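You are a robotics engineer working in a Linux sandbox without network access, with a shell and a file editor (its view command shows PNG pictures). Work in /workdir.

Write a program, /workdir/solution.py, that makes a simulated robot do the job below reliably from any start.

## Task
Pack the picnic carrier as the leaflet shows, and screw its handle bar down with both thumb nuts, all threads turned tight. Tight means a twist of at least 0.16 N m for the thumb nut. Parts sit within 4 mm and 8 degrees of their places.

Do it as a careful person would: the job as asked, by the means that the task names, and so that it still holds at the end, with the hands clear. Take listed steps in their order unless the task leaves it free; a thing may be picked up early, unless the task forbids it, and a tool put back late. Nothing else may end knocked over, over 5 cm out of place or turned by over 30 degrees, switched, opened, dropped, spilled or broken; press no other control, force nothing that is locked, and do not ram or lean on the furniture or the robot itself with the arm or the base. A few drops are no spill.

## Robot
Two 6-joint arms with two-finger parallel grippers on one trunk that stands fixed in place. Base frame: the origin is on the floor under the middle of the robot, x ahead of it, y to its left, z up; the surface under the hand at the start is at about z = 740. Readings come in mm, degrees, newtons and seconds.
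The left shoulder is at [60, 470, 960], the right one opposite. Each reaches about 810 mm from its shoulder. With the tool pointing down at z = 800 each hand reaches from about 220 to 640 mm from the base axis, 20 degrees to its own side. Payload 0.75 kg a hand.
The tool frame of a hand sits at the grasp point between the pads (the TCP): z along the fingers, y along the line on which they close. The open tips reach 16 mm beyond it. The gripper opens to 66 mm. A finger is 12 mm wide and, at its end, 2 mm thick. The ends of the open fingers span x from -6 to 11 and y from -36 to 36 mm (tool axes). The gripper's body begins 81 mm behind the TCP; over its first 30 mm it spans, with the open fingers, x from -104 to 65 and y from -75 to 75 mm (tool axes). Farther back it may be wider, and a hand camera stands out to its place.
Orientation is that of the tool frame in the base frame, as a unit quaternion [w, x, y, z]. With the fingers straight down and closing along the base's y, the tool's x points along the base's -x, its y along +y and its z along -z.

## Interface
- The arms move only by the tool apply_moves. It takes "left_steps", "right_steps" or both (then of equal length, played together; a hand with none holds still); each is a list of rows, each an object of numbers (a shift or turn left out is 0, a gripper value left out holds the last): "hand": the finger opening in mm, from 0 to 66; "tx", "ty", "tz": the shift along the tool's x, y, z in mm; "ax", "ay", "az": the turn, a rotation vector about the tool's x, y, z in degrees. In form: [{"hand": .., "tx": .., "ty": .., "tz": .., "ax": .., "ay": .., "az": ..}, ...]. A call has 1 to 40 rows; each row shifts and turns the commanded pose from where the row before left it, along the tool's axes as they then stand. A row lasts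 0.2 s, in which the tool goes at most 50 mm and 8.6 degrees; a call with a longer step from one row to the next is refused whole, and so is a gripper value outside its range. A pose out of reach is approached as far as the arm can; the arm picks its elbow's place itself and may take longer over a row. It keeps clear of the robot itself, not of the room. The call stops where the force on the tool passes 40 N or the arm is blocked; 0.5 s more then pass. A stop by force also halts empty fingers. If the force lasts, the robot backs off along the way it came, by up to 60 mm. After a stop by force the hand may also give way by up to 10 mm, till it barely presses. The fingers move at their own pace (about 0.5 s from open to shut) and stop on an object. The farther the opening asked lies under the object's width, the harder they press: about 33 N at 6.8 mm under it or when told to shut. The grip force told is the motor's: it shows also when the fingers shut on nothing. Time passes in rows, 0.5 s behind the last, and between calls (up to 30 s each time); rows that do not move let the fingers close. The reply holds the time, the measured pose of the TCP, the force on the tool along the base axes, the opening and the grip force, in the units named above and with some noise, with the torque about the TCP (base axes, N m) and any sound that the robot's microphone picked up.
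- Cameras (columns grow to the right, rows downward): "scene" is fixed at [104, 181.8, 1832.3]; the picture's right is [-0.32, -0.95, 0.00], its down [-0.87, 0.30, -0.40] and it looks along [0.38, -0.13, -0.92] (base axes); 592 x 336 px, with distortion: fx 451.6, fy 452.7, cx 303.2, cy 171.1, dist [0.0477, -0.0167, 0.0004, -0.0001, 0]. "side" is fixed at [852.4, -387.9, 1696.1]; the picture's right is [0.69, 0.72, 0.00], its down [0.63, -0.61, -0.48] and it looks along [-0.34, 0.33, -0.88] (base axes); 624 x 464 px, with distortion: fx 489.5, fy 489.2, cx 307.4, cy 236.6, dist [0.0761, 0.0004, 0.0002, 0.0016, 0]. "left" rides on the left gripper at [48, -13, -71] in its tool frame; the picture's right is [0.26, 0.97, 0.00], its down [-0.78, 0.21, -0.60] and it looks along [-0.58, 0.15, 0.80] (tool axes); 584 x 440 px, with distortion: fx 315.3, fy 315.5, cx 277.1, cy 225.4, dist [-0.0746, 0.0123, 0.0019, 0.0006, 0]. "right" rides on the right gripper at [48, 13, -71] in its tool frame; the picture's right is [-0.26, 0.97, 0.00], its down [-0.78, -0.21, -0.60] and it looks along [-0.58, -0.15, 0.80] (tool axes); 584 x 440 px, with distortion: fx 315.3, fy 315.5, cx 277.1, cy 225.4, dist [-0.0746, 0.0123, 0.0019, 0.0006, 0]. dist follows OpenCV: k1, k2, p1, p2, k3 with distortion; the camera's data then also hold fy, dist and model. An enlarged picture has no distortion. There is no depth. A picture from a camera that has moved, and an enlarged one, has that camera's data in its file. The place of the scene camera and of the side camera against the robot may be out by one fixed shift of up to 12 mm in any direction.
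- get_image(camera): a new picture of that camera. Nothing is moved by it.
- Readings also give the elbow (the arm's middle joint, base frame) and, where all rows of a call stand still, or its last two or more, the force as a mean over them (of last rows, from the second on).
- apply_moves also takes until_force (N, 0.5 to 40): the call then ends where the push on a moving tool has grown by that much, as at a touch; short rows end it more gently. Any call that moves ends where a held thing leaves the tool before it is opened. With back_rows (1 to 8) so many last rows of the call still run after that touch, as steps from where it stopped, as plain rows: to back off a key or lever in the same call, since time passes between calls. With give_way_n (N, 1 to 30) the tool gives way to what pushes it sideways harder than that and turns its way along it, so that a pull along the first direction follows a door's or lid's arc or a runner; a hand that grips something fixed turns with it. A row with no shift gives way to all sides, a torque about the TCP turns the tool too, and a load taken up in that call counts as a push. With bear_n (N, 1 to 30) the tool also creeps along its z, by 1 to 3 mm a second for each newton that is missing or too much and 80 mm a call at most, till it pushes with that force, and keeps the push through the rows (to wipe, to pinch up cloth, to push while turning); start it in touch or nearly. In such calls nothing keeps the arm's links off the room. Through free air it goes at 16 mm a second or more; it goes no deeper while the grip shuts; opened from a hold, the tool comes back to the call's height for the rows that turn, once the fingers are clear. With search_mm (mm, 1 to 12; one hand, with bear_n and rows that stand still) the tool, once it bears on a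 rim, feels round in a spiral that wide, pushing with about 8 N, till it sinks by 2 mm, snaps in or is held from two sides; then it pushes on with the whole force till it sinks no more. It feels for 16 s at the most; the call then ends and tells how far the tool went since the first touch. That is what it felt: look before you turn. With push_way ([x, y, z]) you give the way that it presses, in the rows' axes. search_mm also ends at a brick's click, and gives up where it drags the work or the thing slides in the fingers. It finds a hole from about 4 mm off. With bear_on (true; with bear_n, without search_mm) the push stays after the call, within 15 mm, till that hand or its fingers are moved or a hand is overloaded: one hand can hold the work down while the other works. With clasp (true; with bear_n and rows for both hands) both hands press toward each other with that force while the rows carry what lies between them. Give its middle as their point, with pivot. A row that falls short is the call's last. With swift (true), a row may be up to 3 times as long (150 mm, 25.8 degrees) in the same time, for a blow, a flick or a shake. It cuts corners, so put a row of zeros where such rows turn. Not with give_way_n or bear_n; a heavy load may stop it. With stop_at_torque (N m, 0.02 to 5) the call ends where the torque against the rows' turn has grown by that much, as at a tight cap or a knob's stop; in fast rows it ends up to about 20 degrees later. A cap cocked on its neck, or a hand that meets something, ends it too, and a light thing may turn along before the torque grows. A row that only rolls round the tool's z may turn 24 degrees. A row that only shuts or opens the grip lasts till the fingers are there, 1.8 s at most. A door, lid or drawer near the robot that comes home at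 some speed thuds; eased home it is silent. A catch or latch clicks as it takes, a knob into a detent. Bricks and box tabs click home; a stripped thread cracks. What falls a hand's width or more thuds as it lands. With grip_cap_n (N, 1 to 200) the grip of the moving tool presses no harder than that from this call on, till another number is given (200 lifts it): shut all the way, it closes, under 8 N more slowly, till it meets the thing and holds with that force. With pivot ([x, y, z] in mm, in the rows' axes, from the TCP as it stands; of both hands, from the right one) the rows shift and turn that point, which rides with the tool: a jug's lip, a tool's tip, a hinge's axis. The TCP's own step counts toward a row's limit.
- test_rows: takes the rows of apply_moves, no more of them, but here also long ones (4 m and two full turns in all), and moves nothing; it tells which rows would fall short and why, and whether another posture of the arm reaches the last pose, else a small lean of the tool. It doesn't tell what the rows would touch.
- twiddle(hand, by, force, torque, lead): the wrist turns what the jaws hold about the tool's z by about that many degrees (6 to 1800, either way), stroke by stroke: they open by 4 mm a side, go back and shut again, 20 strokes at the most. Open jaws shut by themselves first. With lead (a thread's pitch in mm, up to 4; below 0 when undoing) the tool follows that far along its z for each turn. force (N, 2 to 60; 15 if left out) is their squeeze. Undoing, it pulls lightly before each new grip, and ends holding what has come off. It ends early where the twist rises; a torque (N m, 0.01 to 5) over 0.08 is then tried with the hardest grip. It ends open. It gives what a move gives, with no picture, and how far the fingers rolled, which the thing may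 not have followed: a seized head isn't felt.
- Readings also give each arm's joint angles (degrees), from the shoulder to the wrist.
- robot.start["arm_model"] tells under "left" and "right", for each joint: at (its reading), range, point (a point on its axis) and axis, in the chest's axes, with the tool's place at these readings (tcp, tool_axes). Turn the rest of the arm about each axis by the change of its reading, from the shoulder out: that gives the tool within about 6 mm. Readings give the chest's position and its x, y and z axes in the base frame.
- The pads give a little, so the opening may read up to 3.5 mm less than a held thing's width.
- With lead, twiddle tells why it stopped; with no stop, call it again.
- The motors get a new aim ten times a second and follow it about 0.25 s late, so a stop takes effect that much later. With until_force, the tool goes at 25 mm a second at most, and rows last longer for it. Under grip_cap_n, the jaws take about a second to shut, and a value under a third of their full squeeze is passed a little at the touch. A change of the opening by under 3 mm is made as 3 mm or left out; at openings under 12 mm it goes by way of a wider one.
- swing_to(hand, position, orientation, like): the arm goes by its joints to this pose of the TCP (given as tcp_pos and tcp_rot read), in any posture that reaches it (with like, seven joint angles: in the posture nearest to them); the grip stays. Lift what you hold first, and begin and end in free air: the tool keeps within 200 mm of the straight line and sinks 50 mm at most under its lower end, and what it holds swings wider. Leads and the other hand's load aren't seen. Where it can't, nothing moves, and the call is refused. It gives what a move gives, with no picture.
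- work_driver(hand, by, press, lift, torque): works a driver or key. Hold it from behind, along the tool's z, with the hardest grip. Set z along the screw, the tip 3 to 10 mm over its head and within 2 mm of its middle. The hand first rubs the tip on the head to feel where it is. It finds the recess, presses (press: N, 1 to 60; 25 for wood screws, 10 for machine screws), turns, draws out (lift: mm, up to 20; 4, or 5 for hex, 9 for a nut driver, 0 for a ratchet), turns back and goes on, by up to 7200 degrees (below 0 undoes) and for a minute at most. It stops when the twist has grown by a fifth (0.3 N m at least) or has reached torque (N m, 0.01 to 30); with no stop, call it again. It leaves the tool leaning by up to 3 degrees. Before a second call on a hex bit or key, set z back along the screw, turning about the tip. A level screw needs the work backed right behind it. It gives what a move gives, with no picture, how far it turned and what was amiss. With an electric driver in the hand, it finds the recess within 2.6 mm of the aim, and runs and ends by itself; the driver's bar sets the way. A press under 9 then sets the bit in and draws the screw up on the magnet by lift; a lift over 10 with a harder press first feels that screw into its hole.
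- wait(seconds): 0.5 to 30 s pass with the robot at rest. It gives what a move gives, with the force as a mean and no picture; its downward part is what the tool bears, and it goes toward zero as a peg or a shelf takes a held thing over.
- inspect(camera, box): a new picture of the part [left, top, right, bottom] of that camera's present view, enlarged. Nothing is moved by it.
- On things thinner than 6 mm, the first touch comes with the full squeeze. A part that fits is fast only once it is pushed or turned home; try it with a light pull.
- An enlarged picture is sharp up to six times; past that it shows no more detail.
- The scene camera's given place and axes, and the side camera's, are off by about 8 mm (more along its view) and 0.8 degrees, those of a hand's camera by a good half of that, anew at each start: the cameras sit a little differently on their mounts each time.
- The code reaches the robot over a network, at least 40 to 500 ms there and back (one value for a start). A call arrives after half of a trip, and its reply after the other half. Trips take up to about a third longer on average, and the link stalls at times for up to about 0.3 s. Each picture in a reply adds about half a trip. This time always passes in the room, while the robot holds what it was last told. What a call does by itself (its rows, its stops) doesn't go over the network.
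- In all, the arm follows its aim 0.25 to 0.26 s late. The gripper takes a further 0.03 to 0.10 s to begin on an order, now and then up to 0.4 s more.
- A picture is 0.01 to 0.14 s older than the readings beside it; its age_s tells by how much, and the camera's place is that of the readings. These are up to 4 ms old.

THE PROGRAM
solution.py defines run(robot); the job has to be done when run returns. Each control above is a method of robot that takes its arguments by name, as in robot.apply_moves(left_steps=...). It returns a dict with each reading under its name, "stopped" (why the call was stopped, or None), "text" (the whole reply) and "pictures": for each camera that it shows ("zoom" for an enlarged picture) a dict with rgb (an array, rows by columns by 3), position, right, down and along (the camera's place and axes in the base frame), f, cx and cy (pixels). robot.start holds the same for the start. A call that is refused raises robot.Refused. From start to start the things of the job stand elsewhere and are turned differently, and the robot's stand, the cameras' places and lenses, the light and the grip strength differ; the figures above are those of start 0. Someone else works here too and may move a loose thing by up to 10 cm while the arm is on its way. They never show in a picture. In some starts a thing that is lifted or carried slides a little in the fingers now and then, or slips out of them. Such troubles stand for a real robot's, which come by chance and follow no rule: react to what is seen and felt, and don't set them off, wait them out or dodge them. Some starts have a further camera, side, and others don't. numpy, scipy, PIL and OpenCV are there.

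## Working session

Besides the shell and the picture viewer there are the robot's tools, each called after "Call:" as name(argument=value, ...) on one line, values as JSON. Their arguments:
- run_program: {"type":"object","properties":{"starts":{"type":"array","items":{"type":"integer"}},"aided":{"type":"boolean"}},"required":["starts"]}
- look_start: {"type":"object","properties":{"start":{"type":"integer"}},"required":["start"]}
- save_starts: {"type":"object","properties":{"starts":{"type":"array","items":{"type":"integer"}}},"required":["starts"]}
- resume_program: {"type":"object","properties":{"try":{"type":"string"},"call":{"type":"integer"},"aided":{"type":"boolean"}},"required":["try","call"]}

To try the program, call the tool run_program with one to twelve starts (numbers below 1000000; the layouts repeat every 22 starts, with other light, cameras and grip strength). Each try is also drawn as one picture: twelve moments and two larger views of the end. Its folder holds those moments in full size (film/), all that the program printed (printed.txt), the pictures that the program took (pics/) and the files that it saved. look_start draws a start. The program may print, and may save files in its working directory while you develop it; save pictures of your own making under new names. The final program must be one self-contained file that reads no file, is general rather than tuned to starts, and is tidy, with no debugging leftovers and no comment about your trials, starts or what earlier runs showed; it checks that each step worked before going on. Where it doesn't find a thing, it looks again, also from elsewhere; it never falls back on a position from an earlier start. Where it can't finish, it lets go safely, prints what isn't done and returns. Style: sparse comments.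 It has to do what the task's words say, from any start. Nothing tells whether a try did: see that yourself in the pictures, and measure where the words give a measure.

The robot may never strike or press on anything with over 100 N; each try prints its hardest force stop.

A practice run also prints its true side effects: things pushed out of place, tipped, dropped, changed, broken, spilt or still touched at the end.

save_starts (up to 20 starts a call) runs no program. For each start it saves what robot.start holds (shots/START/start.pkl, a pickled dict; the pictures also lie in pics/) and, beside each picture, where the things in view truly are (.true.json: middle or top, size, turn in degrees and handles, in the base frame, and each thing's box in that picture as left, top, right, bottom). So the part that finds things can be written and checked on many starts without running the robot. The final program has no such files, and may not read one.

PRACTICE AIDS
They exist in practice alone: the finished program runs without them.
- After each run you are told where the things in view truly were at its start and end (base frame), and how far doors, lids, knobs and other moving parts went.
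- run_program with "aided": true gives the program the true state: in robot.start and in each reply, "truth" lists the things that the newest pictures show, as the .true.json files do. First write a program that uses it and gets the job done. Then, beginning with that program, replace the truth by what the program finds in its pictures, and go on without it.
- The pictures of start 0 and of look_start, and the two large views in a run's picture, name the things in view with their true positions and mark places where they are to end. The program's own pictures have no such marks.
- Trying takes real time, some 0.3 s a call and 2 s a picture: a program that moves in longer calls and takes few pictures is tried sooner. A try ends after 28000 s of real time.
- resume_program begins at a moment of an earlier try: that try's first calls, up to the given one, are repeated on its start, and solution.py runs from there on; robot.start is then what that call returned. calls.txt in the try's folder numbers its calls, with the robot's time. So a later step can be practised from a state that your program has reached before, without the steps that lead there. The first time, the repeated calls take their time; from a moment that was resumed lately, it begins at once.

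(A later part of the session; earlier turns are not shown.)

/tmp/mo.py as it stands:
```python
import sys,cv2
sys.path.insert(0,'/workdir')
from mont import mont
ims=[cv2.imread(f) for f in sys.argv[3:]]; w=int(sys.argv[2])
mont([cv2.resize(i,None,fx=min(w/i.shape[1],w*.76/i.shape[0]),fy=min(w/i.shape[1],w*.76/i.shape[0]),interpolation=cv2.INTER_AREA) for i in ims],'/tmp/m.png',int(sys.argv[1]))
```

Call:
run_program(starts=[182,183,184,185,186,187,188,189,190,191,192,193])

```text
start 182: the program ran to its end; ended at 1896 s after 1070 calls; force stops 0; side effects: none; picture: runs/064_start182/film.png
truly, at the start (base frame, mm): carrier frame middle [478.0, 117.0, 836.0], turned -5.0 degrees; green tier middle [529.0, 479.0, 763.0], turned -43.0 degrees; white tier middle [354.0, 501.0, 763.0], turned 160.0 degrees; pink tier middle [518.0, 304.0, 763.0], turned 172.0 degrees; cross divider middle [321.0, -155.0, 755.0], turned 12.0 degrees; tier lid middle [325.0, 284.0, 754.0], turned -178.0 degrees; sake flask middle [323.0, -274.0, 798.0], turned 48.0 degrees; sake cup middle [419.0, -14.0, 754.0], turned -155.0 degrees; sake flask middle [554.0, -142.0, 798.0], turned 115.0 degrees; sake cup middle [674.0, -248.0, 754.0], turned 140.0 degrees; spice shaker middle [429.0, -129.0, 780.0], turned -116.0 degrees; handle bar middle [413.0, -363.0, 765.0], turned 178.0 degrees; thumb nut middle [500.0, -14.0, 748.0], turned 145.0 degrees; thumb nut middle [603.0, -51.0, 748.0], turned 161.0 degrees
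truly, at the end (base frame, mm): carrier frame middle [380.0, 1.0, 836.0], turned -62.0 degrees; green tier middle [358.0, 42.0, 778.0], turned -152.0 degrees; white tier middle [358.0, 43.0, 820.0], turned 118.0 degrees; pink tier middle [358.0, 43.0, 862.0], turned 28.0 degrees; cross divider middle [358.0, 41.0, 778.0], turned -152.0 degrees; tier lid middle [358.0, 42.0, 895.0], turned 118.0 degrees; sake flask middle [374.0, -55.0, 812.0], turned 31.0 degrees; sake cup middle [372.0, -56.0, 864.0], turned -159.0 degrees; sake flask middle [432.0, -25.0, 812.0], turned -68.0 degrees; sake cup middle [431.0, -25.0, 864.0], turned -94.0 degrees; spice shaker middle [423.0, -79.0, 794.0], turned 147.0 degrees; handle bar middle [379.0, 0.0, 938.0], turned 118.0 degrees; thumb nut middle [436.0, -104.0, 931.0], turned 126.0 degrees; thumb nut middle [323.0, 106.0, 931.0], turned 64.0 degrees
Starting the step over: the nut slipped from the hand.
Starting the step over: the nut is no longer under the hand.
Starting the step over: the nut is not as it was.
Starting the step over: the green tier does not sit right.
The carrier is packed and both nuts are tight.

start 183: the program ran to its end; ended at 2087 s after 1085 calls; force stops 0; side effects: none; picture: runs/064_start183/film.png
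truly, at the start (base frame, mm): carrier frame middle [516.0, 6.0, 836.0], turned -25.0 degrees; green tier middle [638.0, 462.0, 763.0], turned -98.0 degrees; white tier middle [463.0, 460.0, 763.0], turned -122.0 degrees; pink tier middle [630.0, 238.0, 763.0], turned -61.0 degrees; cross divider middle [412.0, -224.0, 755.0], turned -87.0 degrees; tier lid middle [393.0, 217.0, 754.0], turned -151.0 degrees; sake flask middle [322.0, -213.0, 798.0], turned 2.0 degrees; sake cup middle [563.0, -153.0, 754.0], turned 97.0 degrees; sake flask middle [631.0, -284.0, 798.0], turned 50.0 degrees; sake cup middle [479.0, -333.0, 754.0], turned -173.0 degrees; spice shaker middle [678.0, -142.0, 780.0], turned -116.0 degrees; handle bar middle [579.0, -480.0, 765.0], turned 150.0 degrees; thumb nut middle [508.0, -263.0, 748.0], turned -126.0 degrees; thumb nut middle [334.0, -66.0, 748.0], turned -108.0 degrees
truly, at the end (base frame, mm): carrier frame middle [354.0, 20.0, 836.0], turned -90.0 degrees; green tier middle [354.0, 67.0, 778.0], turned 0.0 degrees; white tier middle [355.0, 67.0, 820.0], turned -91.0 degrees; pink tier middle [355.0, 66.0, 862.0], turned 0.0 degrees; tier lid middle [355.0, 67.0, 895.0], turned 180.0 degrees; sake flask middle [386.0, -28.0, 812.0], turned 76.0 degrees; sake cup middle [387.0, -28.0, 864.0], turned 156.0 degrees; sake flask middle [321.0, -28.0, 812.0], turned 157.0 degrees; sake cup middle [320.0, -28.0, 864.0], turned -84.0 degrees; spice shaker middle [353.0, -71.0, 794.0], turned -86.0 degrees; handle bar middle [354.0, 19.0, 938.0], turned -90.0 degrees; thumb nut middle [353.0, -99.0, 931.0], turned -25.0 degrees; thumb nut middle [355.0, 139.0, 931.0], turned 35.0 degrees
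Starting the step over: the pink tier is no longer under the hand.
Starting the step over: the pink tier stands elsewhere.
Starting the step over: the pink tier slipped from the hand.
Starting the step over: the shaker has slid too far in the fingers.
Starting the step over: the flask slipped from the hand.
Starting the step over: the cup stands elsewhere.
The carrier is packed and both nuts are tight.

start 184: the program ran to its end; ended at 1970 s after 996 calls; force stops 0; side effects: none; picture: runs/064_start184/film.png
truly, at the start (base frame, mm): carrier frame middle [446.0, 42.0, 836.0], turned 89.0 degrees; green tier middle [667.0, 529.0, 763.0], turned -108.0 degrees; white tier middle [450.0, 500.0, 763.0], turned -103.0 degrees; pink tier middle [579.0, 289.0, 763.0], turned 146.0 degrees; cross divider middle [323.0, -161.0, 755.0], turned 80.0 degrees; tier lid middle [362.0, 341.0, 754.0], turned -76.0 degrees; sake flask middle [725.0, -229.0, 798.0], turned -57.0 degrees; sake cup middle [325.0, 169.0, 754.0], turned 38.0 degrees; sake flask middle [594.0, -213.0, 798.0], turned -74.0 degrees; sake cup middle [474.0, -181.0, 754.0], turned -41.0 degrees; spice shaker middle [560.0, -116.0, 780.0], turned 132.0 degrees; handle bar middle [473.0, -379.0, 765.0], turned 70.0 degrees; thumb nut middle [584.0, -34.0, 748.0], turned 72.0 degrees; thumb nut middle [308.0, -57.0, 748.0], turned 35.0 degrees
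truly, at the end (base frame, mm): carrier frame middle [363.0, -35.0, 836.0], turned 90.0 degrees; green tier middle [362.0, -82.0, 778.0], turned -180.0 degrees; white tier middle [363.0, -81.0, 820.0], turned -180.0 degrees; pink tier middle [364.0, -81.0, 862.0], turned 90.0 degrees; cross divider middle [361.0, -82.0, 778.0], turned 0.0 degrees; tier lid middle [364.0, -80.0, 895.0], turned -180.0 degrees; sake flask middle [330.0, 12.0, 812.0], turned 53.0 degrees; sake cup middle [394.0, 12.0, 864.0], turned -32.0 degrees; sake flask middle [395.0, 12.0, 812.0], turned -29.0 degrees; sake cup middle [328.0, 12.0, 864.0], turned -59.0 degrees; spice shaker middle [362.0, 56.0, 794.0], turned 174.0 degrees; handle bar middle [363.0, -34.0, 938.0], turned 90.0 degrees; thumb nut middle [364.0, -154.0, 931.0], turned 162.0 degrees; thumb nut middle [362.0, 84.0, 931.0], turned -68.0 degrees
Starting the step over: the carrier is not where it was.
Starting the step over: the carrier is not where it was.
The carrier is packed and both nuts are tight.

start 185: the program ran to its end; ended at 2062 s after 987 calls; force stops 0; side effects: none; picture: runs/064_start185/film.png
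truly, at the start (base frame, mm): carrier frame middle [468.0, 184.0, 836.0], turned -178.0 degrees; green tier middle [661.0, 520.0, 763.0], turned 0.0 degrees; white tier middle [418.0, 502.0, 763.0], turned -137.0 degrees; pink tier middle [612.0, 355.0, 763.0], turned 9.0 degrees; cross divider middle [440.0, -86.0, 755.0], turned -128.0 degrees; tier lid middle [427.0, 333.0, 754.0], turned -87.0 degrees; sake flask middle [353.0, 31.0, 798.0], turned -128.0 degrees; sake cup middle [583.0, -11.0, 754.0], turned 52.0 degrees; sake flask middle [566.0, -168.0, 798.0], turned -95.0 degrees; sake cup middle [384.0, -291.0, 754.0], turned -80.0 degrees; spice shaker middle [487.0, 41.0, 780.0], turned 90.0 degrees; handle bar middle [576.0, -303.0, 765.0], turned -158.0 degrees; thumb nut middle [636.0, 92.0, 748.0], turned 79.0 degrees; thumb nut middle [629.0, -138.0, 748.0], turned -77.0 degrees
truly, at the end (base frame, mm): carrier frame middle [386.0, -21.0, 836.0], turned -90.0 degrees; green tier middle [386.0, 26.0, 778.0], turned 0.0 degrees; white tier middle [386.0, 26.0, 820.0], turned -180.0 degrees; pink tier middle [386.0, 26.0, 862.0], turned 0.0 degrees; cross divider middle [386.0, 27.0, 778.0], turned -180.0 degrees; tier lid middle [386.0, 26.0, 895.0], turned 0.0 degrees; sake flask middle [353.0, -68.0, 812.0], turned -129.0 degrees; sake cup middle [419.0, -69.0, 864.0], turned 97.0 degrees; sake flask middle [418.0, -68.0, 812.0], turned 24.0 degrees; sake cup middle [352.0, -69.0, 864.0], turned -35.0 degrees; spice shaker middle [385.0, -112.0, 794.0], turned -31.0 degrees; handle bar middle [385.0, -22.0, 938.0], turned -90.0 degrees; thumb nut middle [386.0, 98.0, 931.0], turned 109.0 degrees; thumb nut middle [386.0, -140.0, 931.0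], turned -53.0 degrees
Starting the step over: the divider is no longer under the hand.
Starting the step over: the divider stands elsewhere.
The carrier is packed and both nuts are tight.

start 186: the program ran to its end; ended at 1860 s after 1014 calls; force stops 0; side effects: none; picture: runs/064_start186/film.png
truly, at the start (base frame, mm): carrier frame middle [431.0, 75.0, 836.0], turned 151.0 degrees; green tier middle [642.0, 474.0, 763.0], turned 104.0 degrees; white tier middle [390.0, 535.0, 763.0], turned -99.0 degrees; pink tier middle [614.0, 319.0, 763.0], turned -72.0 degrees; cross divider middle [516.0, -206.0, 755.0], turned 3.0 degrees; tier lid middle [383.0, 288.0, 754.0], turned -115.0 degrees; sake flask middle [427.0, -415.0, 798.0], turned 8.0 degrees; sake cup middle [397.0, -105.0, 754.0], turned 99.0 degrees; sake flask middle [292.0, -283.0, 798.0], turned -172.0 degrees; sake cup middle [636.0, 160.0, 754.0], turned -125.0 degrees; spice shaker middle [618.0, -105.0, 780.0], turned -149.0 degrees; handle bar middle [477.0, -350.0, 765.0], turned 0.0 degrees; thumb nut middle [616.0, -241.0, 748.0], turned 143.0 degrees; thumb nut middle [321.0, -213.0, 748.0], turned 111.0 degrees
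truly, at the end (base frame, mm): carrier frame middle [335.0, -22.0, 836.0], turned -91.0 degrees; green tier middle [335.0, 24.0, 778.0], turned 179.0 degrees; white tier middle [336.0, 24.0, 820.0], turned 179.0 degrees; pink tier middle [335.0, 24.0, 862.0], turned -90.0 degrees; cross divider middle [335.0, 23.0, 778.0], turned -91.0 degrees; tier lid middle [335.0, 25.0, 895.0], turned 180.0 degrees; sake flask middle [367.0, -71.0, 812.0], turned 173.0 degrees; sake cup middle [300.0, -69.0, 864.0], turned 133.0 degrees; sake flask middle [301.0, -70.0, 812.0], turned -98.0 degrees; sake cup middle [367.0, -70.0, 864.0], turned 145.0 degrees; spice shaker middle [333.0, -114.0, 794.0], turned 90.0 degrees; handle bar middle [334.0, -24.0, 938.0], turned 89.0 degrees; thumb nut middle [333.0, -141.0, 931.0], turned 157.0 degrees; thumb nut middle [336.0, 97.0, 931.0], turned 15.0 degrees
Starting the step over: the shaker has slid too far in the fingers.
Starting the step over: the shaker slipped from the hand.
Starting the step over: the bar stands elsewhere.
The carrier is packed and both nuts are tight.

start 187: the program ran to its end; ended at 1374 s after 834 calls; force stops 0; side effects: none; picture: runs/064_start187/film.png
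truly, at the start (base frame, mm): carrier frame middle [478.0, 9.0, 836.0], turned -92.0 degrees; green tier middle [635.0, 430.0, 763.0], turned 167.0 degrees; white tier middle [464.0, 518.0, 763.0], turned -1.0 degrees; pink tier middle [567.0, 269.0, 763.0], turned -97.0 degrees; cross divider middle [329.0, -73.0, 755.0], turned -10.0 degrees; tier lid middle [363.0, 319.0, 754.0], turned 144.0 degrees; sake flask middle [542.0, -252.0, 798.0], turned -93.0 degrees; sake cup middle [363.0, 106.0, 754.0], turned 4.0 degrees; sake flask middle [649.0, -250.0, 798.0], turned -67.0 degrees; sake cup middle [698.0, -429.0, 754.0], turned -118.0 degrees; spice shaker middle [614.0, -122.0, 780.0], turned 71.0 degrees; handle bar middle [443.0, -356.0, 765.0], turned -22.0 degrees; thumb nut middle [368.0, -171.0, 748.0], turned 162.0 degrees; thumb nut middle [301.0, -234.0, 748.0], turned -177.0 degrees
truly, at the end (base frame, mm): carrier frame middle [340.0, 21.0, 836.0], turned -90.0 degrees; green tier middle [340.0, 67.0, 778.0], turned -90.0 degrees; white tier middle [340.0, 67.0, 820.0], turned -90.0 degrees; pink tier middle [340.0, 68.0, 862.0], turned -90.0 degrees; cross divider middle [340.0, 67.0, 778.0], turned 180.0 degrees; tier lid middle [341.0, 68.0, 895.0], turned 90.0 degrees; sake flask middle [373.0, -26.0, 812.0], turned 86.0 degrees; sake cup middle [306.0, -26.0, 864.0], turned -10.0 degrees; sake flask middle [307.0, -25.0, 812.0], turned -7.0 degrees; sake cup middle [373.0, -27.0, 864.0], turned -13.0 degrees; spice shaker middle [340.0, -69.0, 794.0], turned -18.0 degrees; handle bar middle [341.0, 21.0, 938.0], turned 90.0 degrees; thumb nut middle [341.0, 140.0, 931.0], turned 16.0 degrees; thumb nut middle [340.0, -98.0, 931.0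], turned -48.0 degrees
The carrier is packed and both nuts are tight.

start 188: the program ran to its end; ended at 1458 s after 926 calls; force stops 0; side effects: none; picture: runs/064_start188/film.png
truly, at the start (base frame, mm): carrier frame middle [428.0, 207.0, 836.0], turned 2.0 degrees; green tier middle [587.0, 584.0, 763.0], turned 6.0 degrees; white tier middle [374.0, 567.0, 763.0], turned -79.0 degrees; pink tier middle [586.0, 403.0, 763.0], turned -73.0 degrees; cross divider middle [416.0, -99.0, 755.0], turned -106.0 degrees; tier lid middle [388.0, 386.0, 754.0], turned 3.0 degrees; sake flask middle [576.0, -115.0, 798.0], turned -127.0 degrees; sake cup middle [414.0, 15.0, 754.0], turned 151.0 degrees; sake flask middle [296.0, -156.0, 798.0], turned -44.0 degrees; sake cup middle [578.0, -11.0, 754.0], turned 0.0 degrees; spice shaker middle [464.0, 77.0, 780.0], turned -78.0 degrees; handle bar middle [497.0, -313.0, 765.0], turned -175.0 degrees; thumb nut middle [380.0, -241.0, 748.0], turned 6.0 degrees; thumb nut middle [458.0, -219.0, 748.0], turned 77.0 degrees
truly, at the end (base frame, mm): carrier frame middle [343.0, 55.0, 836.0], turned -91.0 degrees; green tier middle [343.0, 103.0, 778.0], turned -1.0 degrees; white tier middle [344.0, 103.0, 820.0], turned 179.0 degrees; pink tier middle [344.0, 102.0, 862.0], turned 179.0 degrees; cross divider middle [344.0, 102.0, 778.0], turned -91.0 degrees; tier lid middle [344.0, 102.0, 895.0], turned -91.0 degrees; sake flask middle [375.0, 7.0, 812.0], turned -52.0 degrees; sake cup middle [376.0, 6.0, 864.0], turned -162.0 degrees; sake flask middle [308.0, 8.0, 812.0], turned -134.0 degrees; sake cup middle [309.0, 9.0, 864.0], turned 60.0 degrees; spice shaker middle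 [341.0, -36.0, 794.0], turned -34.0 degrees; handle bar middle [343.0, 54.0, 938.0], turned -91.0 degrees; thumb nut middle [340.0, -64.0, 931.0], turned 2.0 degrees; thumb nut middle [345.0, 174.0, 931.0], turned -159.0 degrees
The carrier is packed and both nuts are tight.

start 189: the program ran to its end; ended at 1643 s after 882 calls; force stops 0; side effects: none; picture: runs/064_start189/film.png
truly, at the start (base frame, mm): carrier frame middle [424.0, 6.0, 836.0], turned 175.0 degrees; green tier middle [629.0, 323.0, 763.0], turned 20.0 degrees; white tier middle [368.0, 376.0, 763.0], turned -53.0 degrees; pink tier middle [586.0, 170.0, 763.0], turned -90.0 degrees; cross divider middle [513.0, -167.0, 755.0], turned 57.0 degrees; tier lid middle [363.0, 205.0, 754.0], turned -126.0 degrees; sake flask middle [638.0, -140.0, 798.0], turned 40.0 degrees; sake cup middle [379.0, -167.0, 754.0], turned 140.0 degrees; sake flask middle [288.0, -214.0, 798.0], turned -35.0 degrees; sake cup middle [669.0, -364.0, 754.0], turned 41.0 degrees; spice shaker middle [349.0, -356.0, 780.0], turned -8.0 degrees; handle bar middle [481.0, -440.0, 765.0], turned 52.0 degrees; thumb nut middle [293.0, -108.0, 748.0], turned -50.0 degrees; thumb nut middle [395.0, -286.0, 748.0], turned -146.0 degrees
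truly, at the end (base frame, mm): carrier frame middle [395.0, 29.0, 836.0], turned -131.0 degrees; green tier middle [426.0, 64.0, 778.0], turned 49.0 degrees; white tier middle [426.0, 63.0, 820.0], turned -131.0 degrees; pink tier middle [426.0, 63.0, 862.0], turned -41.0 degrees; cross divider middle [427.0, 63.0, 778.0], turned 48.0 degrees; tier lid middle [426.0, 63.0, 895.0], turned 49.0 degrees; sake flask middle [340.0, 16.0, 812.0], turned 148.0 degrees; sake cup middle [389.0, -29.0, 864.0], turned -130.0 degrees; sake flask middle [389.0, -27.0, 812.0], turned 58.0 degrees; sake cup middle [340.0, 14.0, 864.0], turned 60.0 degrees; spice shaker middle [335.0, -40.0, 794.0], turned 147.0 degrees; handle bar middle [396.0, 30.0, 938.0], turned 49.0 degrees; thumb nut middle [473.0, 119.0, 931.0], turned -54.0 degrees; thumb nut middle [316.0, -61.0, 931.0], turned 19.0 degrees
Starting the step over: the frame slipped from the hand.
Starting the step over: the pink tier slipped from the hand.
Starting the step over: the lid stands elsewhere.
The carrier is packed and both nuts are tight.

start 190: the program ran to its end; ended at 1580 s after 888 calls; force stops 0; side effects: none; picture: runs/064_start190/film.png
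truly, at the start (base frame, mm): carrier frame middle [488.0, -7.0, 836.0], turned -96.0 degrees; green tier middle [600.0, 402.0, 763.0], turned -63.0 degrees; white tier middle [399.0, 403.0, 763.0], turned 53.0 degrees; pink tier middle [512.0, 232.0, 763.0], turned 142.0 degrees; cross divider middle [318.0, -301.0, 755.0], turned -162.0 degrees; tier lid middle [359.0, 230.0, 754.0], turned 88.0 degrees; sake flask middle [362.0, 29.0, 798.0], turned -21.0 degrees; sake cup middle [516.0, -242.0, 754.0], turned 169.0 degrees; sake flask middle [452.0, -347.0, 798.0], turned 115.0 degrees; sake cup middle [644.0, -122.0, 754.0], turned -157.0 degrees; spice shaker middle [575.0, -373.0, 780.0], turned 172.0 degrees; handle bar middle [474.0, -443.0, 765.0], turned -2.0 degrees; thumb nut middle [659.0, -254.0, 748.0], turned -10.0 degrees; thumb nut middle [292.0, -58.0, 748.0], turned 156.0 degrees
truly, at the end (base frame, mm): carrier frame middle [393.0, -40.0, 836.0], turned -74.0 degrees; green tier middle [380.0, 5.0, 778.0], turned -74.0 degrees; white tier middle [380.0, 5.0, 820.0], turned -74.0 degrees; pink tier middle [380.0, 5.0, 862.0], turned 106.0 degrees; cross divider middle [381.0, 4.0, 778.0], turned 16.0 degrees; tier lid middle [379.0, 6.0, 895.0], turned 106.0 degrees; sake flask middle [437.0, -77.0, 812.0], turned -20.0 degrees; sake cup middle [438.0, -75.0, 864.0], turned -174.0 degrees; sake flask middle [375.0, -94.0, 812.0], turned -64.0 degrees; sake cup middle [374.0, -95.0, 864.0], turned 100.0 degrees; spice shaker middle [418.0, -127.0, 794.0], turned 99.0 degrees; handle bar middle [393.0, -39.0, 938.0], turned 106.0 degrees; thumb nut middle [359.0, 74.0, 931.0], turned -54.0 degrees; thumb nut middle [426.0, -154.0, 931.0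], turned -101.0 degrees
Starting the step over: the divider is no longer under the hand.
Starting the step over: the divider stands elsewhere.
The carrier is packed and both nuts are tight.

start 191: the program ran to its end; ended at 674 s after 368 calls; force stops 0; side effects: none; picture: runs/064_start191/film.png
truly, at the start (base frame, mm): carrier frame middle [352.0, 39.0, 836.0], turned -90.0 degrees; green tier middle [623.0, 435.0, 763.0], turned 158.0 degrees; white tier middle [370.0, 450.0, 763.0], turned -79.0 degrees; pink tier middle [469.0, 261.0, 763.0], turned -106.0 degrees; cross divider middle [367.0, -155.0, 755.0], turned -90.0 degrees; tier lid middle [319.0, 268.0, 754.0], turned -90.0 degrees; sake flask middle [504.0, -82.0, 798.0], turned 88.0 degrees; sake cup middle [510.0, -199.0, 754.0], turned 10.0 degrees; sake flask middle [597.0, 139.0, 798.0], turned 125.0 degrees; sake cup middle [376.0, -267.0, 754.0], turned -105.0 degrees; spice shaker middle [481.0, 118.0, 780.0], turned 58.0 degrees; handle bar middle [409.0, -443.0, 765.0], turned 47.0 degrees; thumb nut middle [742.0, -277.0, 748.0], turned 45.0 degrees; thumb nut middle [622.0, -386.0, 748.0], turned -4.0 degrees
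truly, at the end (base frame, mm): carrier frame middle [352.0, 39.0, 836.0], turned -90.0 degrees; green tier middle [352.0, 85.0, 778.0], turned -180.0 degrees; white tier middle [352.0, 85.0, 820.0], turned -89.0 degrees; pink tier middle [352.0, 86.0, 862.0], turned -179.0 degrees; cross divider middle [352.0, 86.0, 778.0], turned -90.0 degrees; tier lid middle [352.0, 86.0, 895.0], turned -90.0 degrees; sake flask middle [306.0, -388.0, 798.0], turned 59.0 degrees; sake cup middle [510.0, -199.0, 754.0], turned 10.0 degrees; sake flask middle [597.0, 139.0, 798.0], turned 125.0 degrees; sake cup middle [376.0, -267.0, 754.0], turned -105.0 degrees; spice shaker middle [369.0, -46.0, 784.0], turned -68.0 degrees; handle bar middle [409.0, -443.0, 765.0], turned 47.0 degrees; thumb nut middle [494.0, 61.0, 748.0], turned 120.0 degrees; thumb nut middle [622.0, -386.0, 748.0], turned -4.0 degrees
Starting the step over: the shaker slipped from the hand.
Gave up: no grip takes the shaker where it is. Not done: shaker, flask, flask, cup, cup, bar, nut, nut.

start 192: the program ran to its end; ended at 1357 s after 810 calls; force stops 0; side effects: none; picture: runs/064_start192/film.png
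truly, at the start (base frame, mm): carrier frame middle [453.0, -17.0, 836.0], turned -89.0 degrees; green tier middle [647.0, 424.0, 763.0], turned -166.0 degrees; white tier middle [452.0, 439.0, 763.0], turned -8.0 degrees; pink tier middle [571.0, 234.0, 763.0], turned -172.0 degrees; cross divider middle [370.0, -318.0, 755.0], turned -84.0 degrees; tier lid middle [278.0, 206.0, 754.0], turned -96.0 degrees; sake flask middle [568.0, 104.0, 798.0], turned 161.0 degrees; sake cup middle [303.0, -200.0, 754.0], turned 85.0 degrees; sake flask middle [341.0, -123.0, 798.0], turned -13.0 degrees; sake cup middle [549.0, -296.0, 754.0], turned -138.0 degrees; spice shaker middle [500.0, -227.0, 780.0], turned 8.0 degrees; handle bar middle [506.0, -487.0, 765.0], turned 110.0 degrees; thumb nut middle [571.0, -78.0, 748.0], turned -151.0 degrees; thumb nut middle [302.0, -58.0, 748.0], turned 135.0 degrees
truly, at the end (base frame, mm): carrier frame middle [342.0, -6.0, 836.0], turned -76.0 degrees; green tier middle [331.0, 39.0, 778.0], turned -76.0 degrees; white tier middle [331.0, 39.0, 820.0], turned 14.0 degrees; pink tier middle [330.0, 40.0, 862.0], turned -166.0 degrees; cross divider middle [330.0, 38.0, 778.0], turned 104.0 degrees; tier lid middle [330.0, 40.0, 895.0], turned -166.0 degrees; sake flask middle [386.0, -45.0, 812.0], turned 131.0 degrees; sake cup middle [321.0, -60.0, 864.0], turned 74.0 degrees; sake flask middle [322.0, -59.0, 812.0], turned -59.0 degrees; sake cup middle [385.0, -45.0, 864.0], turned -77.0 degrees; spice shaker middle [364.0, -95.0, 794.0], turned -82.0 degrees; handle bar middle [343.0, -5.0, 938.0], turned -76.0 degrees; thumb nut middle [313.0, 109.0, 931.0], turned 103.0 degrees; thumb nut middle [371.0, -122.0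, 931.0], turned 104.0 degrees
The carrier is packed and both nuts are tight.

start 193: the program ran to its end; ended at 1463 s after 846 calls; force stops 0; side effects: none; picture: runs/064_start193/film.png
truly, at the start (base frame, mm): carrier frame middle [469.0, 36.0, 836.0], turned -93.0 degrees; green tier middle [579.0, 516.0, 763.0], turned -155.0 degrees; white tier middle [397.0, 502.0, 763.0], turned -68.0 degrees; pink tier middle [563.0, 282.0, 763.0], turned 27.0 degrees; cross divider middle [316.0, 105.0, 755.0], turned 158.0 degrees; tier lid middle [378.0, 254.0, 754.0], turned 92.0 degrees; sake flask middle [680.0, -254.0, 798.0], turned 91.0 degrees; sake cup middle [296.0, -350.0, 754.0], turned 27.0 degrees; sake flask middle [522.0, -212.0, 798.0], turned -168.0 degrees; sake cup middle [329.0, -272.0, 754.0], turned -37.0 degrees; spice shaker middle [595.0, -189.0, 780.0], turned -90.0 degrees; handle bar middle [607.0, -458.0, 765.0], turned -163.0 degrees; thumb nut middle [386.0, -163.0, 748.0], turned 121.0 degrees; thumb nut middle [330.0, -113.0, 748.0], turned -27.0 degrees
truly, at the end (base frame, mm): carrier frame middle [361.0, 1.0, 836.0], turned -90.0 degrees; green tier middle [361.0, 48.0, 778.0], turned -180.0 degrees; white tier middle [361.0, 47.0, 820.0], turned -180.0 degrees; pink tier middle [361.0, 48.0, 862.0], turned 0.0 degrees; cross divider middle [360.0, 48.0, 778.0], turned -180.0 degrees; tier lid middle [361.0, 47.0, 895.0], turned 0.0 degrees; sake flask middle [394.0, -46.0, 812.0], turned -73.0 degrees; sake cup middle [395.0, -47.0, 864.0], turned 103.0 degrees; sake flask middle [328.0, -46.0, 812.0], turned 163.0 degrees; sake cup middle [329.0, -47.0, 864.0], turned -66.0 degrees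; spice shaker middle [361.0, -90.0, 794.0], turned 165.0 degrees; handle bar middle [360.0, 0.0, 938.0], turned -89.0 degrees; thumb nut middle [360.0, 120.0, 931.0], turned -65.0 degrees; thumb nut middle [362.0, -118.0, 931.0], turned -72.0 degrees
Starting the step over: the nut is no longer under the hand.
Starting the step over: the nut is not as it was.
The carrier is packed and both nuts are tight.
```

```bash
cd /workdir; ls runs/064_start191 runs/064_start191/film; tail -75 runs/064_start191/calls.txt | cut -c1-150; ls runs/064_start191/pics | tail -50 | grep png
```

```text
runs/064_start191:
calls.txt
film
film.png
pics
printed.txt
solution.py

runs/064_start191/film:
00_0s.png
01_25s.png
02_57s.png
03_95s.png
04_150s.png
05_191s.png
06_225s.png
07_285s.png
08_357s.png
09_441s.png
10_560s.png
11_674s.png
294 537.1 s swing_to
295 537.3 s get_image
296 537.5 s inspect
297 546.0 s apply_moves
298 546.9 s swing_to
299 547.1 s get_image
300 547.3 s inspect
301 550.3 s apply_moves
302 551.2 s swing_to
303 551.4 s get_image
304 551.7 s inspect
305 559.8 s apply_moves
306 560.6 s swing_to
307 560.8 s get_image
308 562.9 s apply_moves
309 563.7 s swing_to
310 564.6 s apply_moves
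311 564.9 s get_image
312 566.5 s apply_moves
313 567.4 s apply_moves
314 568.4 s apply_moves
315 569.3 s apply_moves
316 570.2 s apply_moves
317 571.1 s apply_moves
318 572.0 s apply_moves
319 572.9 s apply_moves
320 574.2 s apply_moves
321 575.2 s apply_moves
322 580.5 s apply_moves
323 581.4 s swing_to
324 585.1 s apply_moves
325 585.3 s get_image
326 585.5 s inspect
327 585.8 s inspect
328 586.1 s inspect
329 586.4 s inspect
330 586.6 s inspect
331 586.9 s inspect
332 587.1 s inspect
333 587.4 s inspect
334 587.7 s inspect
335 603.7 s apply_moves
336 604.5 s swing_to
337 604.7 s get_image
338 605.0 s inspect
339 612.4 s apply_moves
340 613.3 s swing_to
341 613.5 s get_image
342 613.8 s inspect
343 622.7 s apply_moves
344 623.8 s apply_moves
345 624.7 s swing_to
346 624.9 s get_image
347 625.1 s inspect
348 641.4 s apply_moves
349 642.3 s swing_to
350 642.4 s get_image
351 644.2 s apply_moves
352 645.1 s swing_to
353 645.3 s get_image
354 647.6 s apply_moves
355 648.9 s apply_moves
356 649.9 s apply_moves
357 654.2 s apply_moves
358 655.1 s swing_to
359 655.3 s get_image
360 657.7 s apply_moves
361 659.2 s apply_moves
362 660.1 s apply_moves
363 662.2 s apply_moves
364 664.5 s apply_moves
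365 665.8 s apply_moves
366 666.0 s get_image
367 668.7 s swing_to
368 674.0 s apply_moves
336_zoom.png
339_left.png
340_zoom.png
344_left.png
348_left.png
362_scene.png
363_zoom.png
364_zoom.png
365_zoom.png
366_zoom.png
367_zoom.png
368_zoom.png
369_zoom.png
370_zoom.png
371_zoom.png
374_right.png
375_zoom.png
378_right.png
379_zoom.png
384_right.png
385_zoom.png
388_right.png
391_right.png
397_right.png
405_right.png
```

View /workdir/runs/064_start191/film.png

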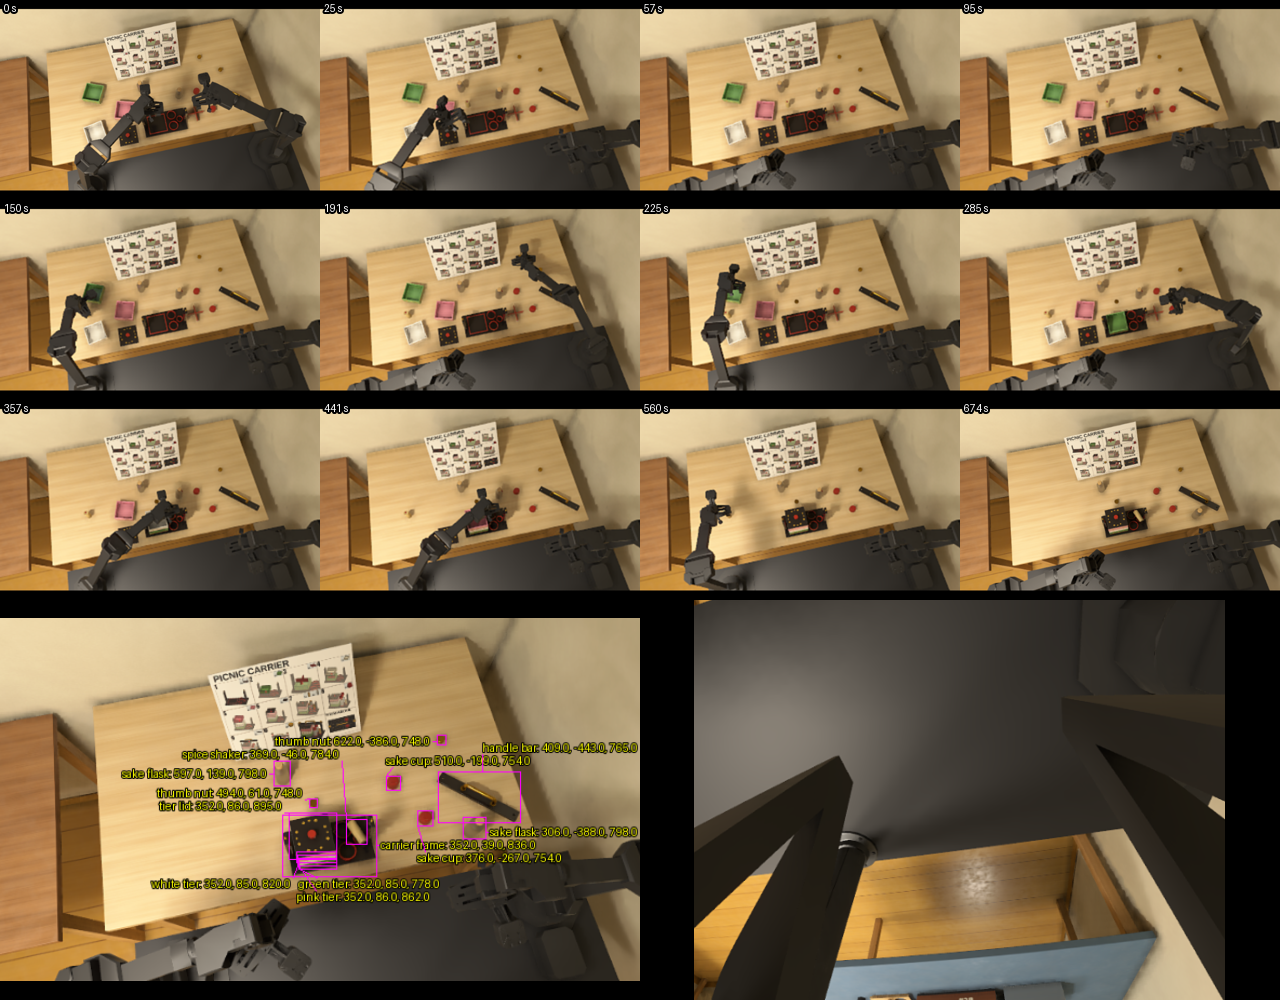

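```bash
cd /workdir; P=runs/064_start191/pics; python3 /tmp/mo.py 3 460 $P/344_left.png $P/348_left.png $P/375_zoom.png $P/379_zoom.png $P/385_zoom.png runs/064_start191/film/11_674s.png; sed -n 60,400p src/f_plan.py
```

```text
        return self.crown_points


def rise_over(blocks, T, points, margin):
    """How far the blocks at T have to rise to pass over the points."""
    rise, back = 0.0, inv(T)
    for block in blocks:
        corners = put(T, block.corners)
        low, high = corners.min(0) - margin, corners.max(0) + margin
        near = points[(points > low).all(1) & (points[:, 0] < high[0]) & (points[:, 1] < high[1])]
        if len(near):
            enter, leave = block.span(put(back, near), -back[None, :3, 2], margin)
            rise = max(rise, leave[enter < leave].max(initial=0))
    return rise


def rise_of_hand(T, gap, points, margin):
    return max(rise_over(finger_shape(round(gap)).solids, T, points, margin), rise_over(HAND, T, points, margin + 3))


def raised(arm, T, target, points):
    """The tool pose T raised over the points. A leaning hand dips as it rises, to keep the target in its camera's view."""
    sight, up = target - put(T, arm.eye[:3, 3]), Z * rise_of_hand(T, 66, points, 10)
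    dip = np.degrees(np.cross(unit(sight), unit(sight - up))) * (T[2, 2] > -0.8)
    T = nudged(T, np.r_[up, dip])
    return shifted(T, Z * rise_of_hand(T, 66, points, 10))


def over_table(blocks, T):
    return min((block.corners @ T[2, :3]).min() for block in blocks) + T[2, 3] - TABLE


def rise_of(arm, q, gap, points, margin, load=None):
    F, T = (arm.base @ link for link in arm.links(q + arm.zero))
    rise = max(rise_of_hand(T, gap, points, margin), rise_over([FOREARM], F, points, margin + 10))
    if load is None:
        return rise
    return max(rise, rise_over([load.hull], T @ load.held, points, margin), margin - over_table([load.hull], T @ load.held))


def tightness(T, gap, points):
    """The cost of the hand coming straight down to T among the points."""
    if over_table(HAND, T) < 7 or over_table(finger_shape(round(gap)).solids, T) < 1.5:
        return np.inf
    for margin, cost in ((1.5, np.inf), (3, 7), (4.5, 3), (7, 1.2), (10, 0.4)):
        if rise_of_hand(T, gap, points, margin):
            return cost
    return 0.0


def strain(arm, T):
    """How awkward the postures for the tool poses T are."""
    q = arm.joints(T)
    over = np.stack([(45 - q[..., 2]) / 12, np.abs(q[..., 3]) / 45, (np.abs(q[..., 5]) - 110) / 35, (q[..., 4] - 110) / 10,
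                     (30 - q[..., 4]) / 10, (q[..., 2] - 140) / 10, (q[..., 1] - 77) / 1.5])
    return np.where(arm.reaches(q), np.square(np.maximum(over, 0)).sum(0), np.inf)


class Grip:
    """A way to hold a thing: G is the tool's pose in the thing's axes; the fingers close along the bearing."""

    def __init__(self, point, bearing, tilt, width, room=20, cost=0.0, pad=(3, 0, 10), cant=0.0, ease=1):
        R = spin(2, bearing - 90.0) @ spin(0, cant) @ spin(1, 180.0 + tilt)
        self.G, self.pad, self.tilt, self.width = pose(point - R @ pad, R), np.array(pad, float), np.hypot(tilt, cant), width
        self.opening, self.cost = min(width + room, 66), cost + (self.tilt / 20 / ease) ** 2


# To turn a part upright: its width, and where along its axis it is held from its top's side and from its foot's.
RIGHTING = {'fallen flask': (44, 55, 45), 'fallen shaker': (28, 45, 30),
            'fallen cup': (40.5, 13, 10), 'fallen nut': (27, 10, 7.3)}
# To push a flat part over from its side: where the fingertips start, before its foot, aside and above the table.
PUSHES = {'bar': (42, 80, 20), 'tier': (70, 0, 92), 'divider': (55, 0, 25)}


@functools.lru_cache(None)
def grips_on(kind):
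    """Rows of grips that differ only by the thing's symmetry."""
    tilts = (0, 10, -10, 20, -20, 30, -30, 42, -42, 54, -54)

    def around(step, point, width, tilts=tilts, start=0, span=360, **options):
        return [[Grip(spin(2, float(a)) @ point, a + start, tilt, width, **options) for a in range(0, span, step)]
                for tilt in tilts]

    def stretched(height, width):
        """For a low thing at the end of the arm's reach: with the camera just over the table, at last with the very tips."""
        return (around(15, (0, 0, height), width, (-48, -54), pad=(4.5, 0, 12))
                + around(15, (0, 0, height - 4), width - 1, (-54,), cost=10, pad=(4.5, 0, 19.5)))

    if kind in RIGHTING:
        width, *heights = RIGHTING[kind]
        rows = [row for tilt in (42, 48, 54, 70, 90, 110, 132, 138)
                for row in around(15, (0, 0, heights[tilt > 90]), width, (tilt, -tilt), room=12, pad=(3, 0, 12), ease=3)]
    elif kind == 'frame':
        rows = [[Grip((5.5, 0, 18 + abs(tilt) / 16), a, tilt, 5.3)] for a in (0, 180) for tilt in tilts]
        rows += [[Grip((x, 0, 152), a, tilt, 10.8, cost=6)] for x in (POST, -POST) for a in (0, 180) for tilt in tilts]
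    elif kind == 'tier':
        rows = around(90, (52.55, 0, 30), 4.8) + around(90, (52.55, 0, 30), 4.8, start=180)
    elif kind == 'divider':
        rows = around(90, (0, 22, 22), 3.9, room=16) + around(90, (0, 22, 22), 3.9, start=180, room=16)
    elif kind == 'fallen lid':
        rows = [[Grip((49.4, 0, 5), bearing, 0, 10, room=32, cant=cant, ease=9)] for bearing, cant in ((180, 90), (0, -90))]
    elif kind == 'lid':
        rows = [row for start in (0, 30, 60) for row in around(90, (0, 0, 20), 23, start=start)]
    elif kind == 'bar':
        rows = around(180, (0, 0, 41), 10.8, start=90)
        rows += [row for cant in (15, -15, 30, -30) for row in around(180, (0, 0, 42.5), 10.8, tilts[:5], 90, cost=3, cant=cant)]
    elif kind == 'shaker':
        rows = around(15, (0, 0, 64), 28) + around(15, (0, 0, 76.5), 8.6, (-14,), room=12, cost=1, pad=(3, 0, 13))
    elif kind == 'nut':
        rows = around(15, (0, 0, 9.5), 27, (0,), pad=(0.5, 0, 10)) + around(15, (0, 0, 10.5), 27, tilts[1:-2])
        rows += stretched(12.5, 27)
    elif kind == 'cup':
        rows = around(15, (0, 0, 14), 41, tilts[:-2]) + stretched(15, 41)
    else:
        rows = around(15, (0, 0, 103), 25)
    return np.array(rows)


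def of_grips(kind, name):
    return np.array([[getattr(grip, name) for grip in row] for row in grips_on(kind)])


def strains(arms, kind, poses):
    """The costs of all grips on a thing at the poses, by pose, arm, row and grip. A lying thing is best taken by its sides."""
    G = of_grips(kind, 'G')
    costs = np.full((len(poses), len(arms), *G.shape[:2]), np.inf)
    for k in range(0, len(poses), 200):
        some = poses[k:k + 200, None, None]
        T = some @ G
        cant = np.abs(T[..., 2, 1]) * (np.abs(some[..., 2, 2]) < 0.5)
        fine = (T[..., 2, 2] < -0.55) & (cant < 0.55)
        for a, arm in enumerate(arms):
            costs[k:k + 200, a][fine] = strain(arm, T[fine]) + 40 * cant[fine] ** 2
    return costs


def fitting_costs(arms, kind):
    """Things are fitted best with the hand upright, a nut only so, and a tier with the camera outside its wall."""
    tilt, aside = of_grips(kind, 'tilt'), np.linalg.inv(of_grips(kind, 'G'))[..., 1, 3]
    blind = np.array([(kind == 'tier') & (aside * arm.eye[1, 3] > 0) for arm in arms])
    return np.where(tilt > (0 if kind == 'nut' else 30), np.inf, (tilt / 14) ** 2) + 15 * blind


class Reach:
    """The costs of the grips on a thing at some poses. Obstacles are looked at only when a grip is about to be chosen."""

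    def __init__(self, arms, kind, poses, points, fitting=False):
        self.arms, self.kind, self.points, self.fitting = arms, kind, points, fitting
        self.poses = np.reshape(poses, (-1, 4, 4))
        self.costs = strains(arms, kind, self.poses) + (fitting_costs(arms, kind) if fitting else 0)
        self.cost, self.grips = self.costs.min(3), {}

    def add(self, costs):
        """Add a cost for each pose."""
        self.costs += costs[:, None, None, None]
        self.cost = self.costs.min(3)

    def resolve(self, n, a, row):
        """Find the best grip of a row. True if that was done before."""
        if (n, a, row) in self.grips:
            return True
        arm, costs, best = self.arms[a], self.costs[n, a, row], (np.inf, None)
        for k in np.argsort(costs):
            grip = grips_on(self.kind)[row, k]
            if costs[k] >= best[0]:
                break
            T = self.poses[n] @ grip.G
            cost = costs[k] + tightness(T, grip.width + RELEASE if self.fitting else grip.opening, self.points)
            if cost < best[0] and not rise_over([FOREARM], arm.base @ arm.links(arm.joints(T))[0], self.points, 15):
                best = cost, grip
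        self.cost[n, a, row], self.grips[n, a, row] = best
        return False

    def taking_costs(self):
        """By arm and row, at the first pose."""
        for a, row in np.ndindex(self.cost.shape[1:]):
            self.resolve(0, a, row)
        return self.cost[0] + of_grips(self.kind, 'cost')[:, 0]


Transfer = collections.namedtuple('Transfer', 'cost stops arm take leave T')


def relay(source, target, betweens=(), stop_cost=0.0, least=0):
    """The first transfer of the cheapest chain from source to target. betweens: where the thing may stop, last stop first."""
    taking = of_grips(source.kind, 'cost')[:, 0]
    while True:
        onward, from_stop = [target.cost.min(0, initial=np.inf)], []
        for between in betweens:
            from_stop.append(between.cost + taking + onward[-1] + stop_cost[:, None, None])
            onward.append((between.cost + from_stop[-1].min((1, 2), keepdims=True)).min(0, initial=np.inf))
        totals = source.cost[0] + taking + np.array(onward)
        totals[:least] = np.inf
        stops, a, row = np.unravel_index(totals.argmin(), totals.shape)
        if totals.min() == np.inf:
            return Transfer(np.inf, *[None] * 5)
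        chain = [(source, 0, a, row)]
        for between, costs in list(zip(betweens, from_stop))[:stops][::-1]:
            n = (between.cost[:, a, row] + costs.min((1, 2))).argmin()
            chain.append((between, n, a, row))
            a, row = np.unravel_index(costs[n].argmin(), costs[n].shape)
            chain.append((between, n, a, row))
        chain.append((target, target.cost[:, a, row].argmin(), a, row))
        if all([reach.resolve(*at) for reach, *at in chain]):
            (_, *start), (reach, *end) = chain[:2]
            return Transfer(totals.min(), stops, source.arms[start[1]], source.grips[tuple(start)], reach.grips[tuple(end)],
                            reach.poses[end[0]])


def free_spots(thing, desk, points, keep_off, stance=np.eye(4)):
    """Poses on the desk where the thing could rest, and the cost of putting it down there."""
    spots = np.array([level(p, yaw) for p in grid(np.maximum(desk[0] + 15, (275, -560)), np.minimum(desk[1], (640, 560)), 30)
                      for yaw in range(0, (thing.shape.period or 1) if stance[2, 2] > 0.99 else 360, 30)])
    rim = shadow(put(stance, thing.hull.corners))[:, :2]
    rims = spots[:, None, :2, 3] + np.vstack([rim, rim / 2]) @ np.swapaxes(spots[:, :2, :2], 1, 2)
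    room, away = (cKDTree(P[:, :2]).query(rims)[0].min(1) for P in (points, keep_off))
    good = (room > 18) & (away > elbow_room(thing) + 12) & ((rims > desk[0]) & (rims < desk[1])).all((1, 2))
    return spots[good] @ stance, REGRIP + 3 * np.maximum(1 - room[good] / 60, 0)


def elbow_room(thing):
    """How far from the carrier a loose thing has to stand."""
    return 50 if thing.height > 60 else 15


def slide_path(A, B, count):
    yaw = wrap(yaw_of(B) - yaw_of(A))
    return np.array([level(A[:3, 3] + s * (B - A)[:3, 3], yaw_of(A) + s * yaw) for s in np.linspace(0, 1, count)])


def in_the_way(paths, thing):
    """Whether the frame, moved along the paths, would touch the thing or end too near it."""
    P = (put(thing.T, thing.footprint)[:, :2] - paths[..., None, :2, 3]) @ paths[..., :2, :2]
    gaps = norm(np.maximum(np.abs(P) - [127, 68], 0), axis=-1).min(-1)
    return (gaps.min(-1) < np.clip(gaps[..., 0] - 1, 1, 12)) | (gaps[..., -1] < elbow_room(thing))


@functools.lru_cache(None)
def carrier_before(name):
    """Points over the carrier, in the frame's axes, as it is when this part's turn comes."""
    done = itertools.takewhile(lambda step: step[0] != name, STEPS)
    return np.vstack([Thing('frame', pose()).crown] + [Thing(part, pose(seat)).crown for part, seats in done for seat in seats])


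def taking_costs(arms, part, things):
    points = np.vstack([TRUNK] + [thing.crown for thing in things if thing is not part])
    return Reach(arms, part.state, part.T, points).taking_costs()


def choose_station(arms, desk, frame, things):
    """Where the frame stands best for the whole job, counting the work of getting it there."""
    places = [level(p, yaw) for p in grid((max(desk[0, 0] + 55, 340), -120), (500, 170), 20) for yaw in range(0, 360, 15)]
    places = np.array([frame.T] + [T for T in places if put(T, frame.footprint)[:, 0].min() > desk[0, 0] - 15])
    paths = np.array([slide_path(frame.T, T, 13) for T in places])
    moves = offset(places, frame.T)
    total = norm(moves[:, :2], axis=1) / 80 + np.abs(moves[:, 5]) / 50 + 4 * (np.arange(len(places)) > 0)
    takes = {thing: taking_costs(arms, thing, [frame] + things) for thing in things if thing.name in dict(STEPS)}
    for name, seats in STEPS:
        parts, costs = [thing for thing in things if thing.name == name], {}
        kind, carrier = parts[0].kind, carrier_before(name) + Z * TABLE
        regrips = REGRIP * (1 + (1 - np.eye(2)) * (1.6 if kind == 'nut' else 0.6))
        for seat in seats:
            T, extra = pose(seat + Z * FITS[kind].early), fitting_costs(arms, kind)
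            for row, k in np.argwhere(extra[0] < np.inf):
                grip = grips_on(kind)[row, k]
                extra[:, row, k] += tightness(shifted(T, Z * TABLE) @ grip.G, grip.width + RELEASE, carrier)
            leave = (strains(arms, kind, places @ T) + extra).min(3)
            for part in parts:
                take = takes[part] if takes[part].min() < np.inf else taking_costs(arms, part, []) + REGRIP
                twice = (take.min(1).clip(0, 40)[:, None] + regrips + leave.min(2)[:, None]).min((1, 2))
                costs[part, seat] = np.where(in_the_way(paths, part), twice + 1, np.minimum((take + leave).min((1, 2)), twice))
        total += np.min([sum(costs[pair] for pair in zip(order, seats)) for order in itertools.permutations(parts)], 0)
    choose_station.total = total #D
    if total.min() == np.inf:
        raise Trouble('there is no place where the hands could reach all of the carrier')
    hemmed = [part for part in takes if takes[part].min() == np.inf > taking_costs(arms, part, []).min()]
    best = places[np.argsort(total)[:min(200, (total < np.inf).sum())]]
    freeing = (T for T in best if all(taking_costs(arms, part, [Thing('frame', T)]).min() < np.inf for part in hemmed))
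    return next(freeing, best[0])


def within_reach(arm, T):
    """Joint positions for the tool poses. Where the hand would fall short, it leans outwards about the foot of its load."""
    q, axis = arm.joints(T), unit(np.cross(T[:, :3, 3] - arm.shoulder, Z))
    foot = pose(arm.load.held[:3, 3]) if arm.load else np.eye(4)
    for lean in np.arange(1, 50, 1.0):
        short = (q[:, 2] < arm.LOW[2]) | (q[:, 4] > arm.HIGH[4])
        if not short.any():
            break
        leaning = T[short] @ foot
        leaning[:, :3, :3] = turn(lean * axis[short]) @ leaning[:, :3, :3]
        q[short] = arm.joints(leaning @ inv(foot))
    return q


def route(arm, goal, points, gap, margin=18.0):
    """Joint positions that lead up, over all the points and down to the joint position goal."""
    start, ends = arm.q, [arm.T, arm.tool(goal)]
    count = int(np.abs(goal - start).max() / 4 + norm((ends[1] - ends[0])[:2, 3]) / 20) + 2
    across = arm.tool(np.linspace(start, goal, count))
    across[:, 2, 3] = np.linspace(ends[0][2, 3], ends[1][2, 3], count)
    slope = 25 * np.abs(np.subtract.outer(np.arange(count), np.arange(count))).clip(1) - 25
    for _ in range(4):
        rises = np.array([rise_of(arm, q, gap, points, margin, arm.load) for q in within_reach(arm, across)])
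        if rises.max() < 2:
            break
        across[:, 2, 3] = (across[:, 2, 3] + rises - slope).max(1)
    legs = [np.linspace(a, b, int(abs(a[2, 3] - b[2, 3]) / 10) + 2) for a, b in ((ends[0], across[0]), (across[-1], ends[1]))]
    return within_reach(arm, np.concatenate([legs[0], across, legs[1]]))


def timed(arm, path, speed):
    """The path cut into rows, with gentle ends."""
    T = arm.tool(path)
    length = np.maximum(norm(np.diff(T[:, :3, 3], axis=0), axis=1), (np.abs(np.diff(path, axis=0)) * [6, 6, 6, 6, 6, 4]).max(1))
    along = np.r_[0, np.cumsum(length + 1e-6)]
    pace = np.ones(max(int(np.ceil(along[-1] / (0.2 * speed))), 1))
    pace = np.convolve(pace, [1, 2, 1])
    stops = np.cumsum(pace) / pace.sum() * along[-1]
    return np.array([np.interp(stops, along, joint) for joint in path.T]).T
```

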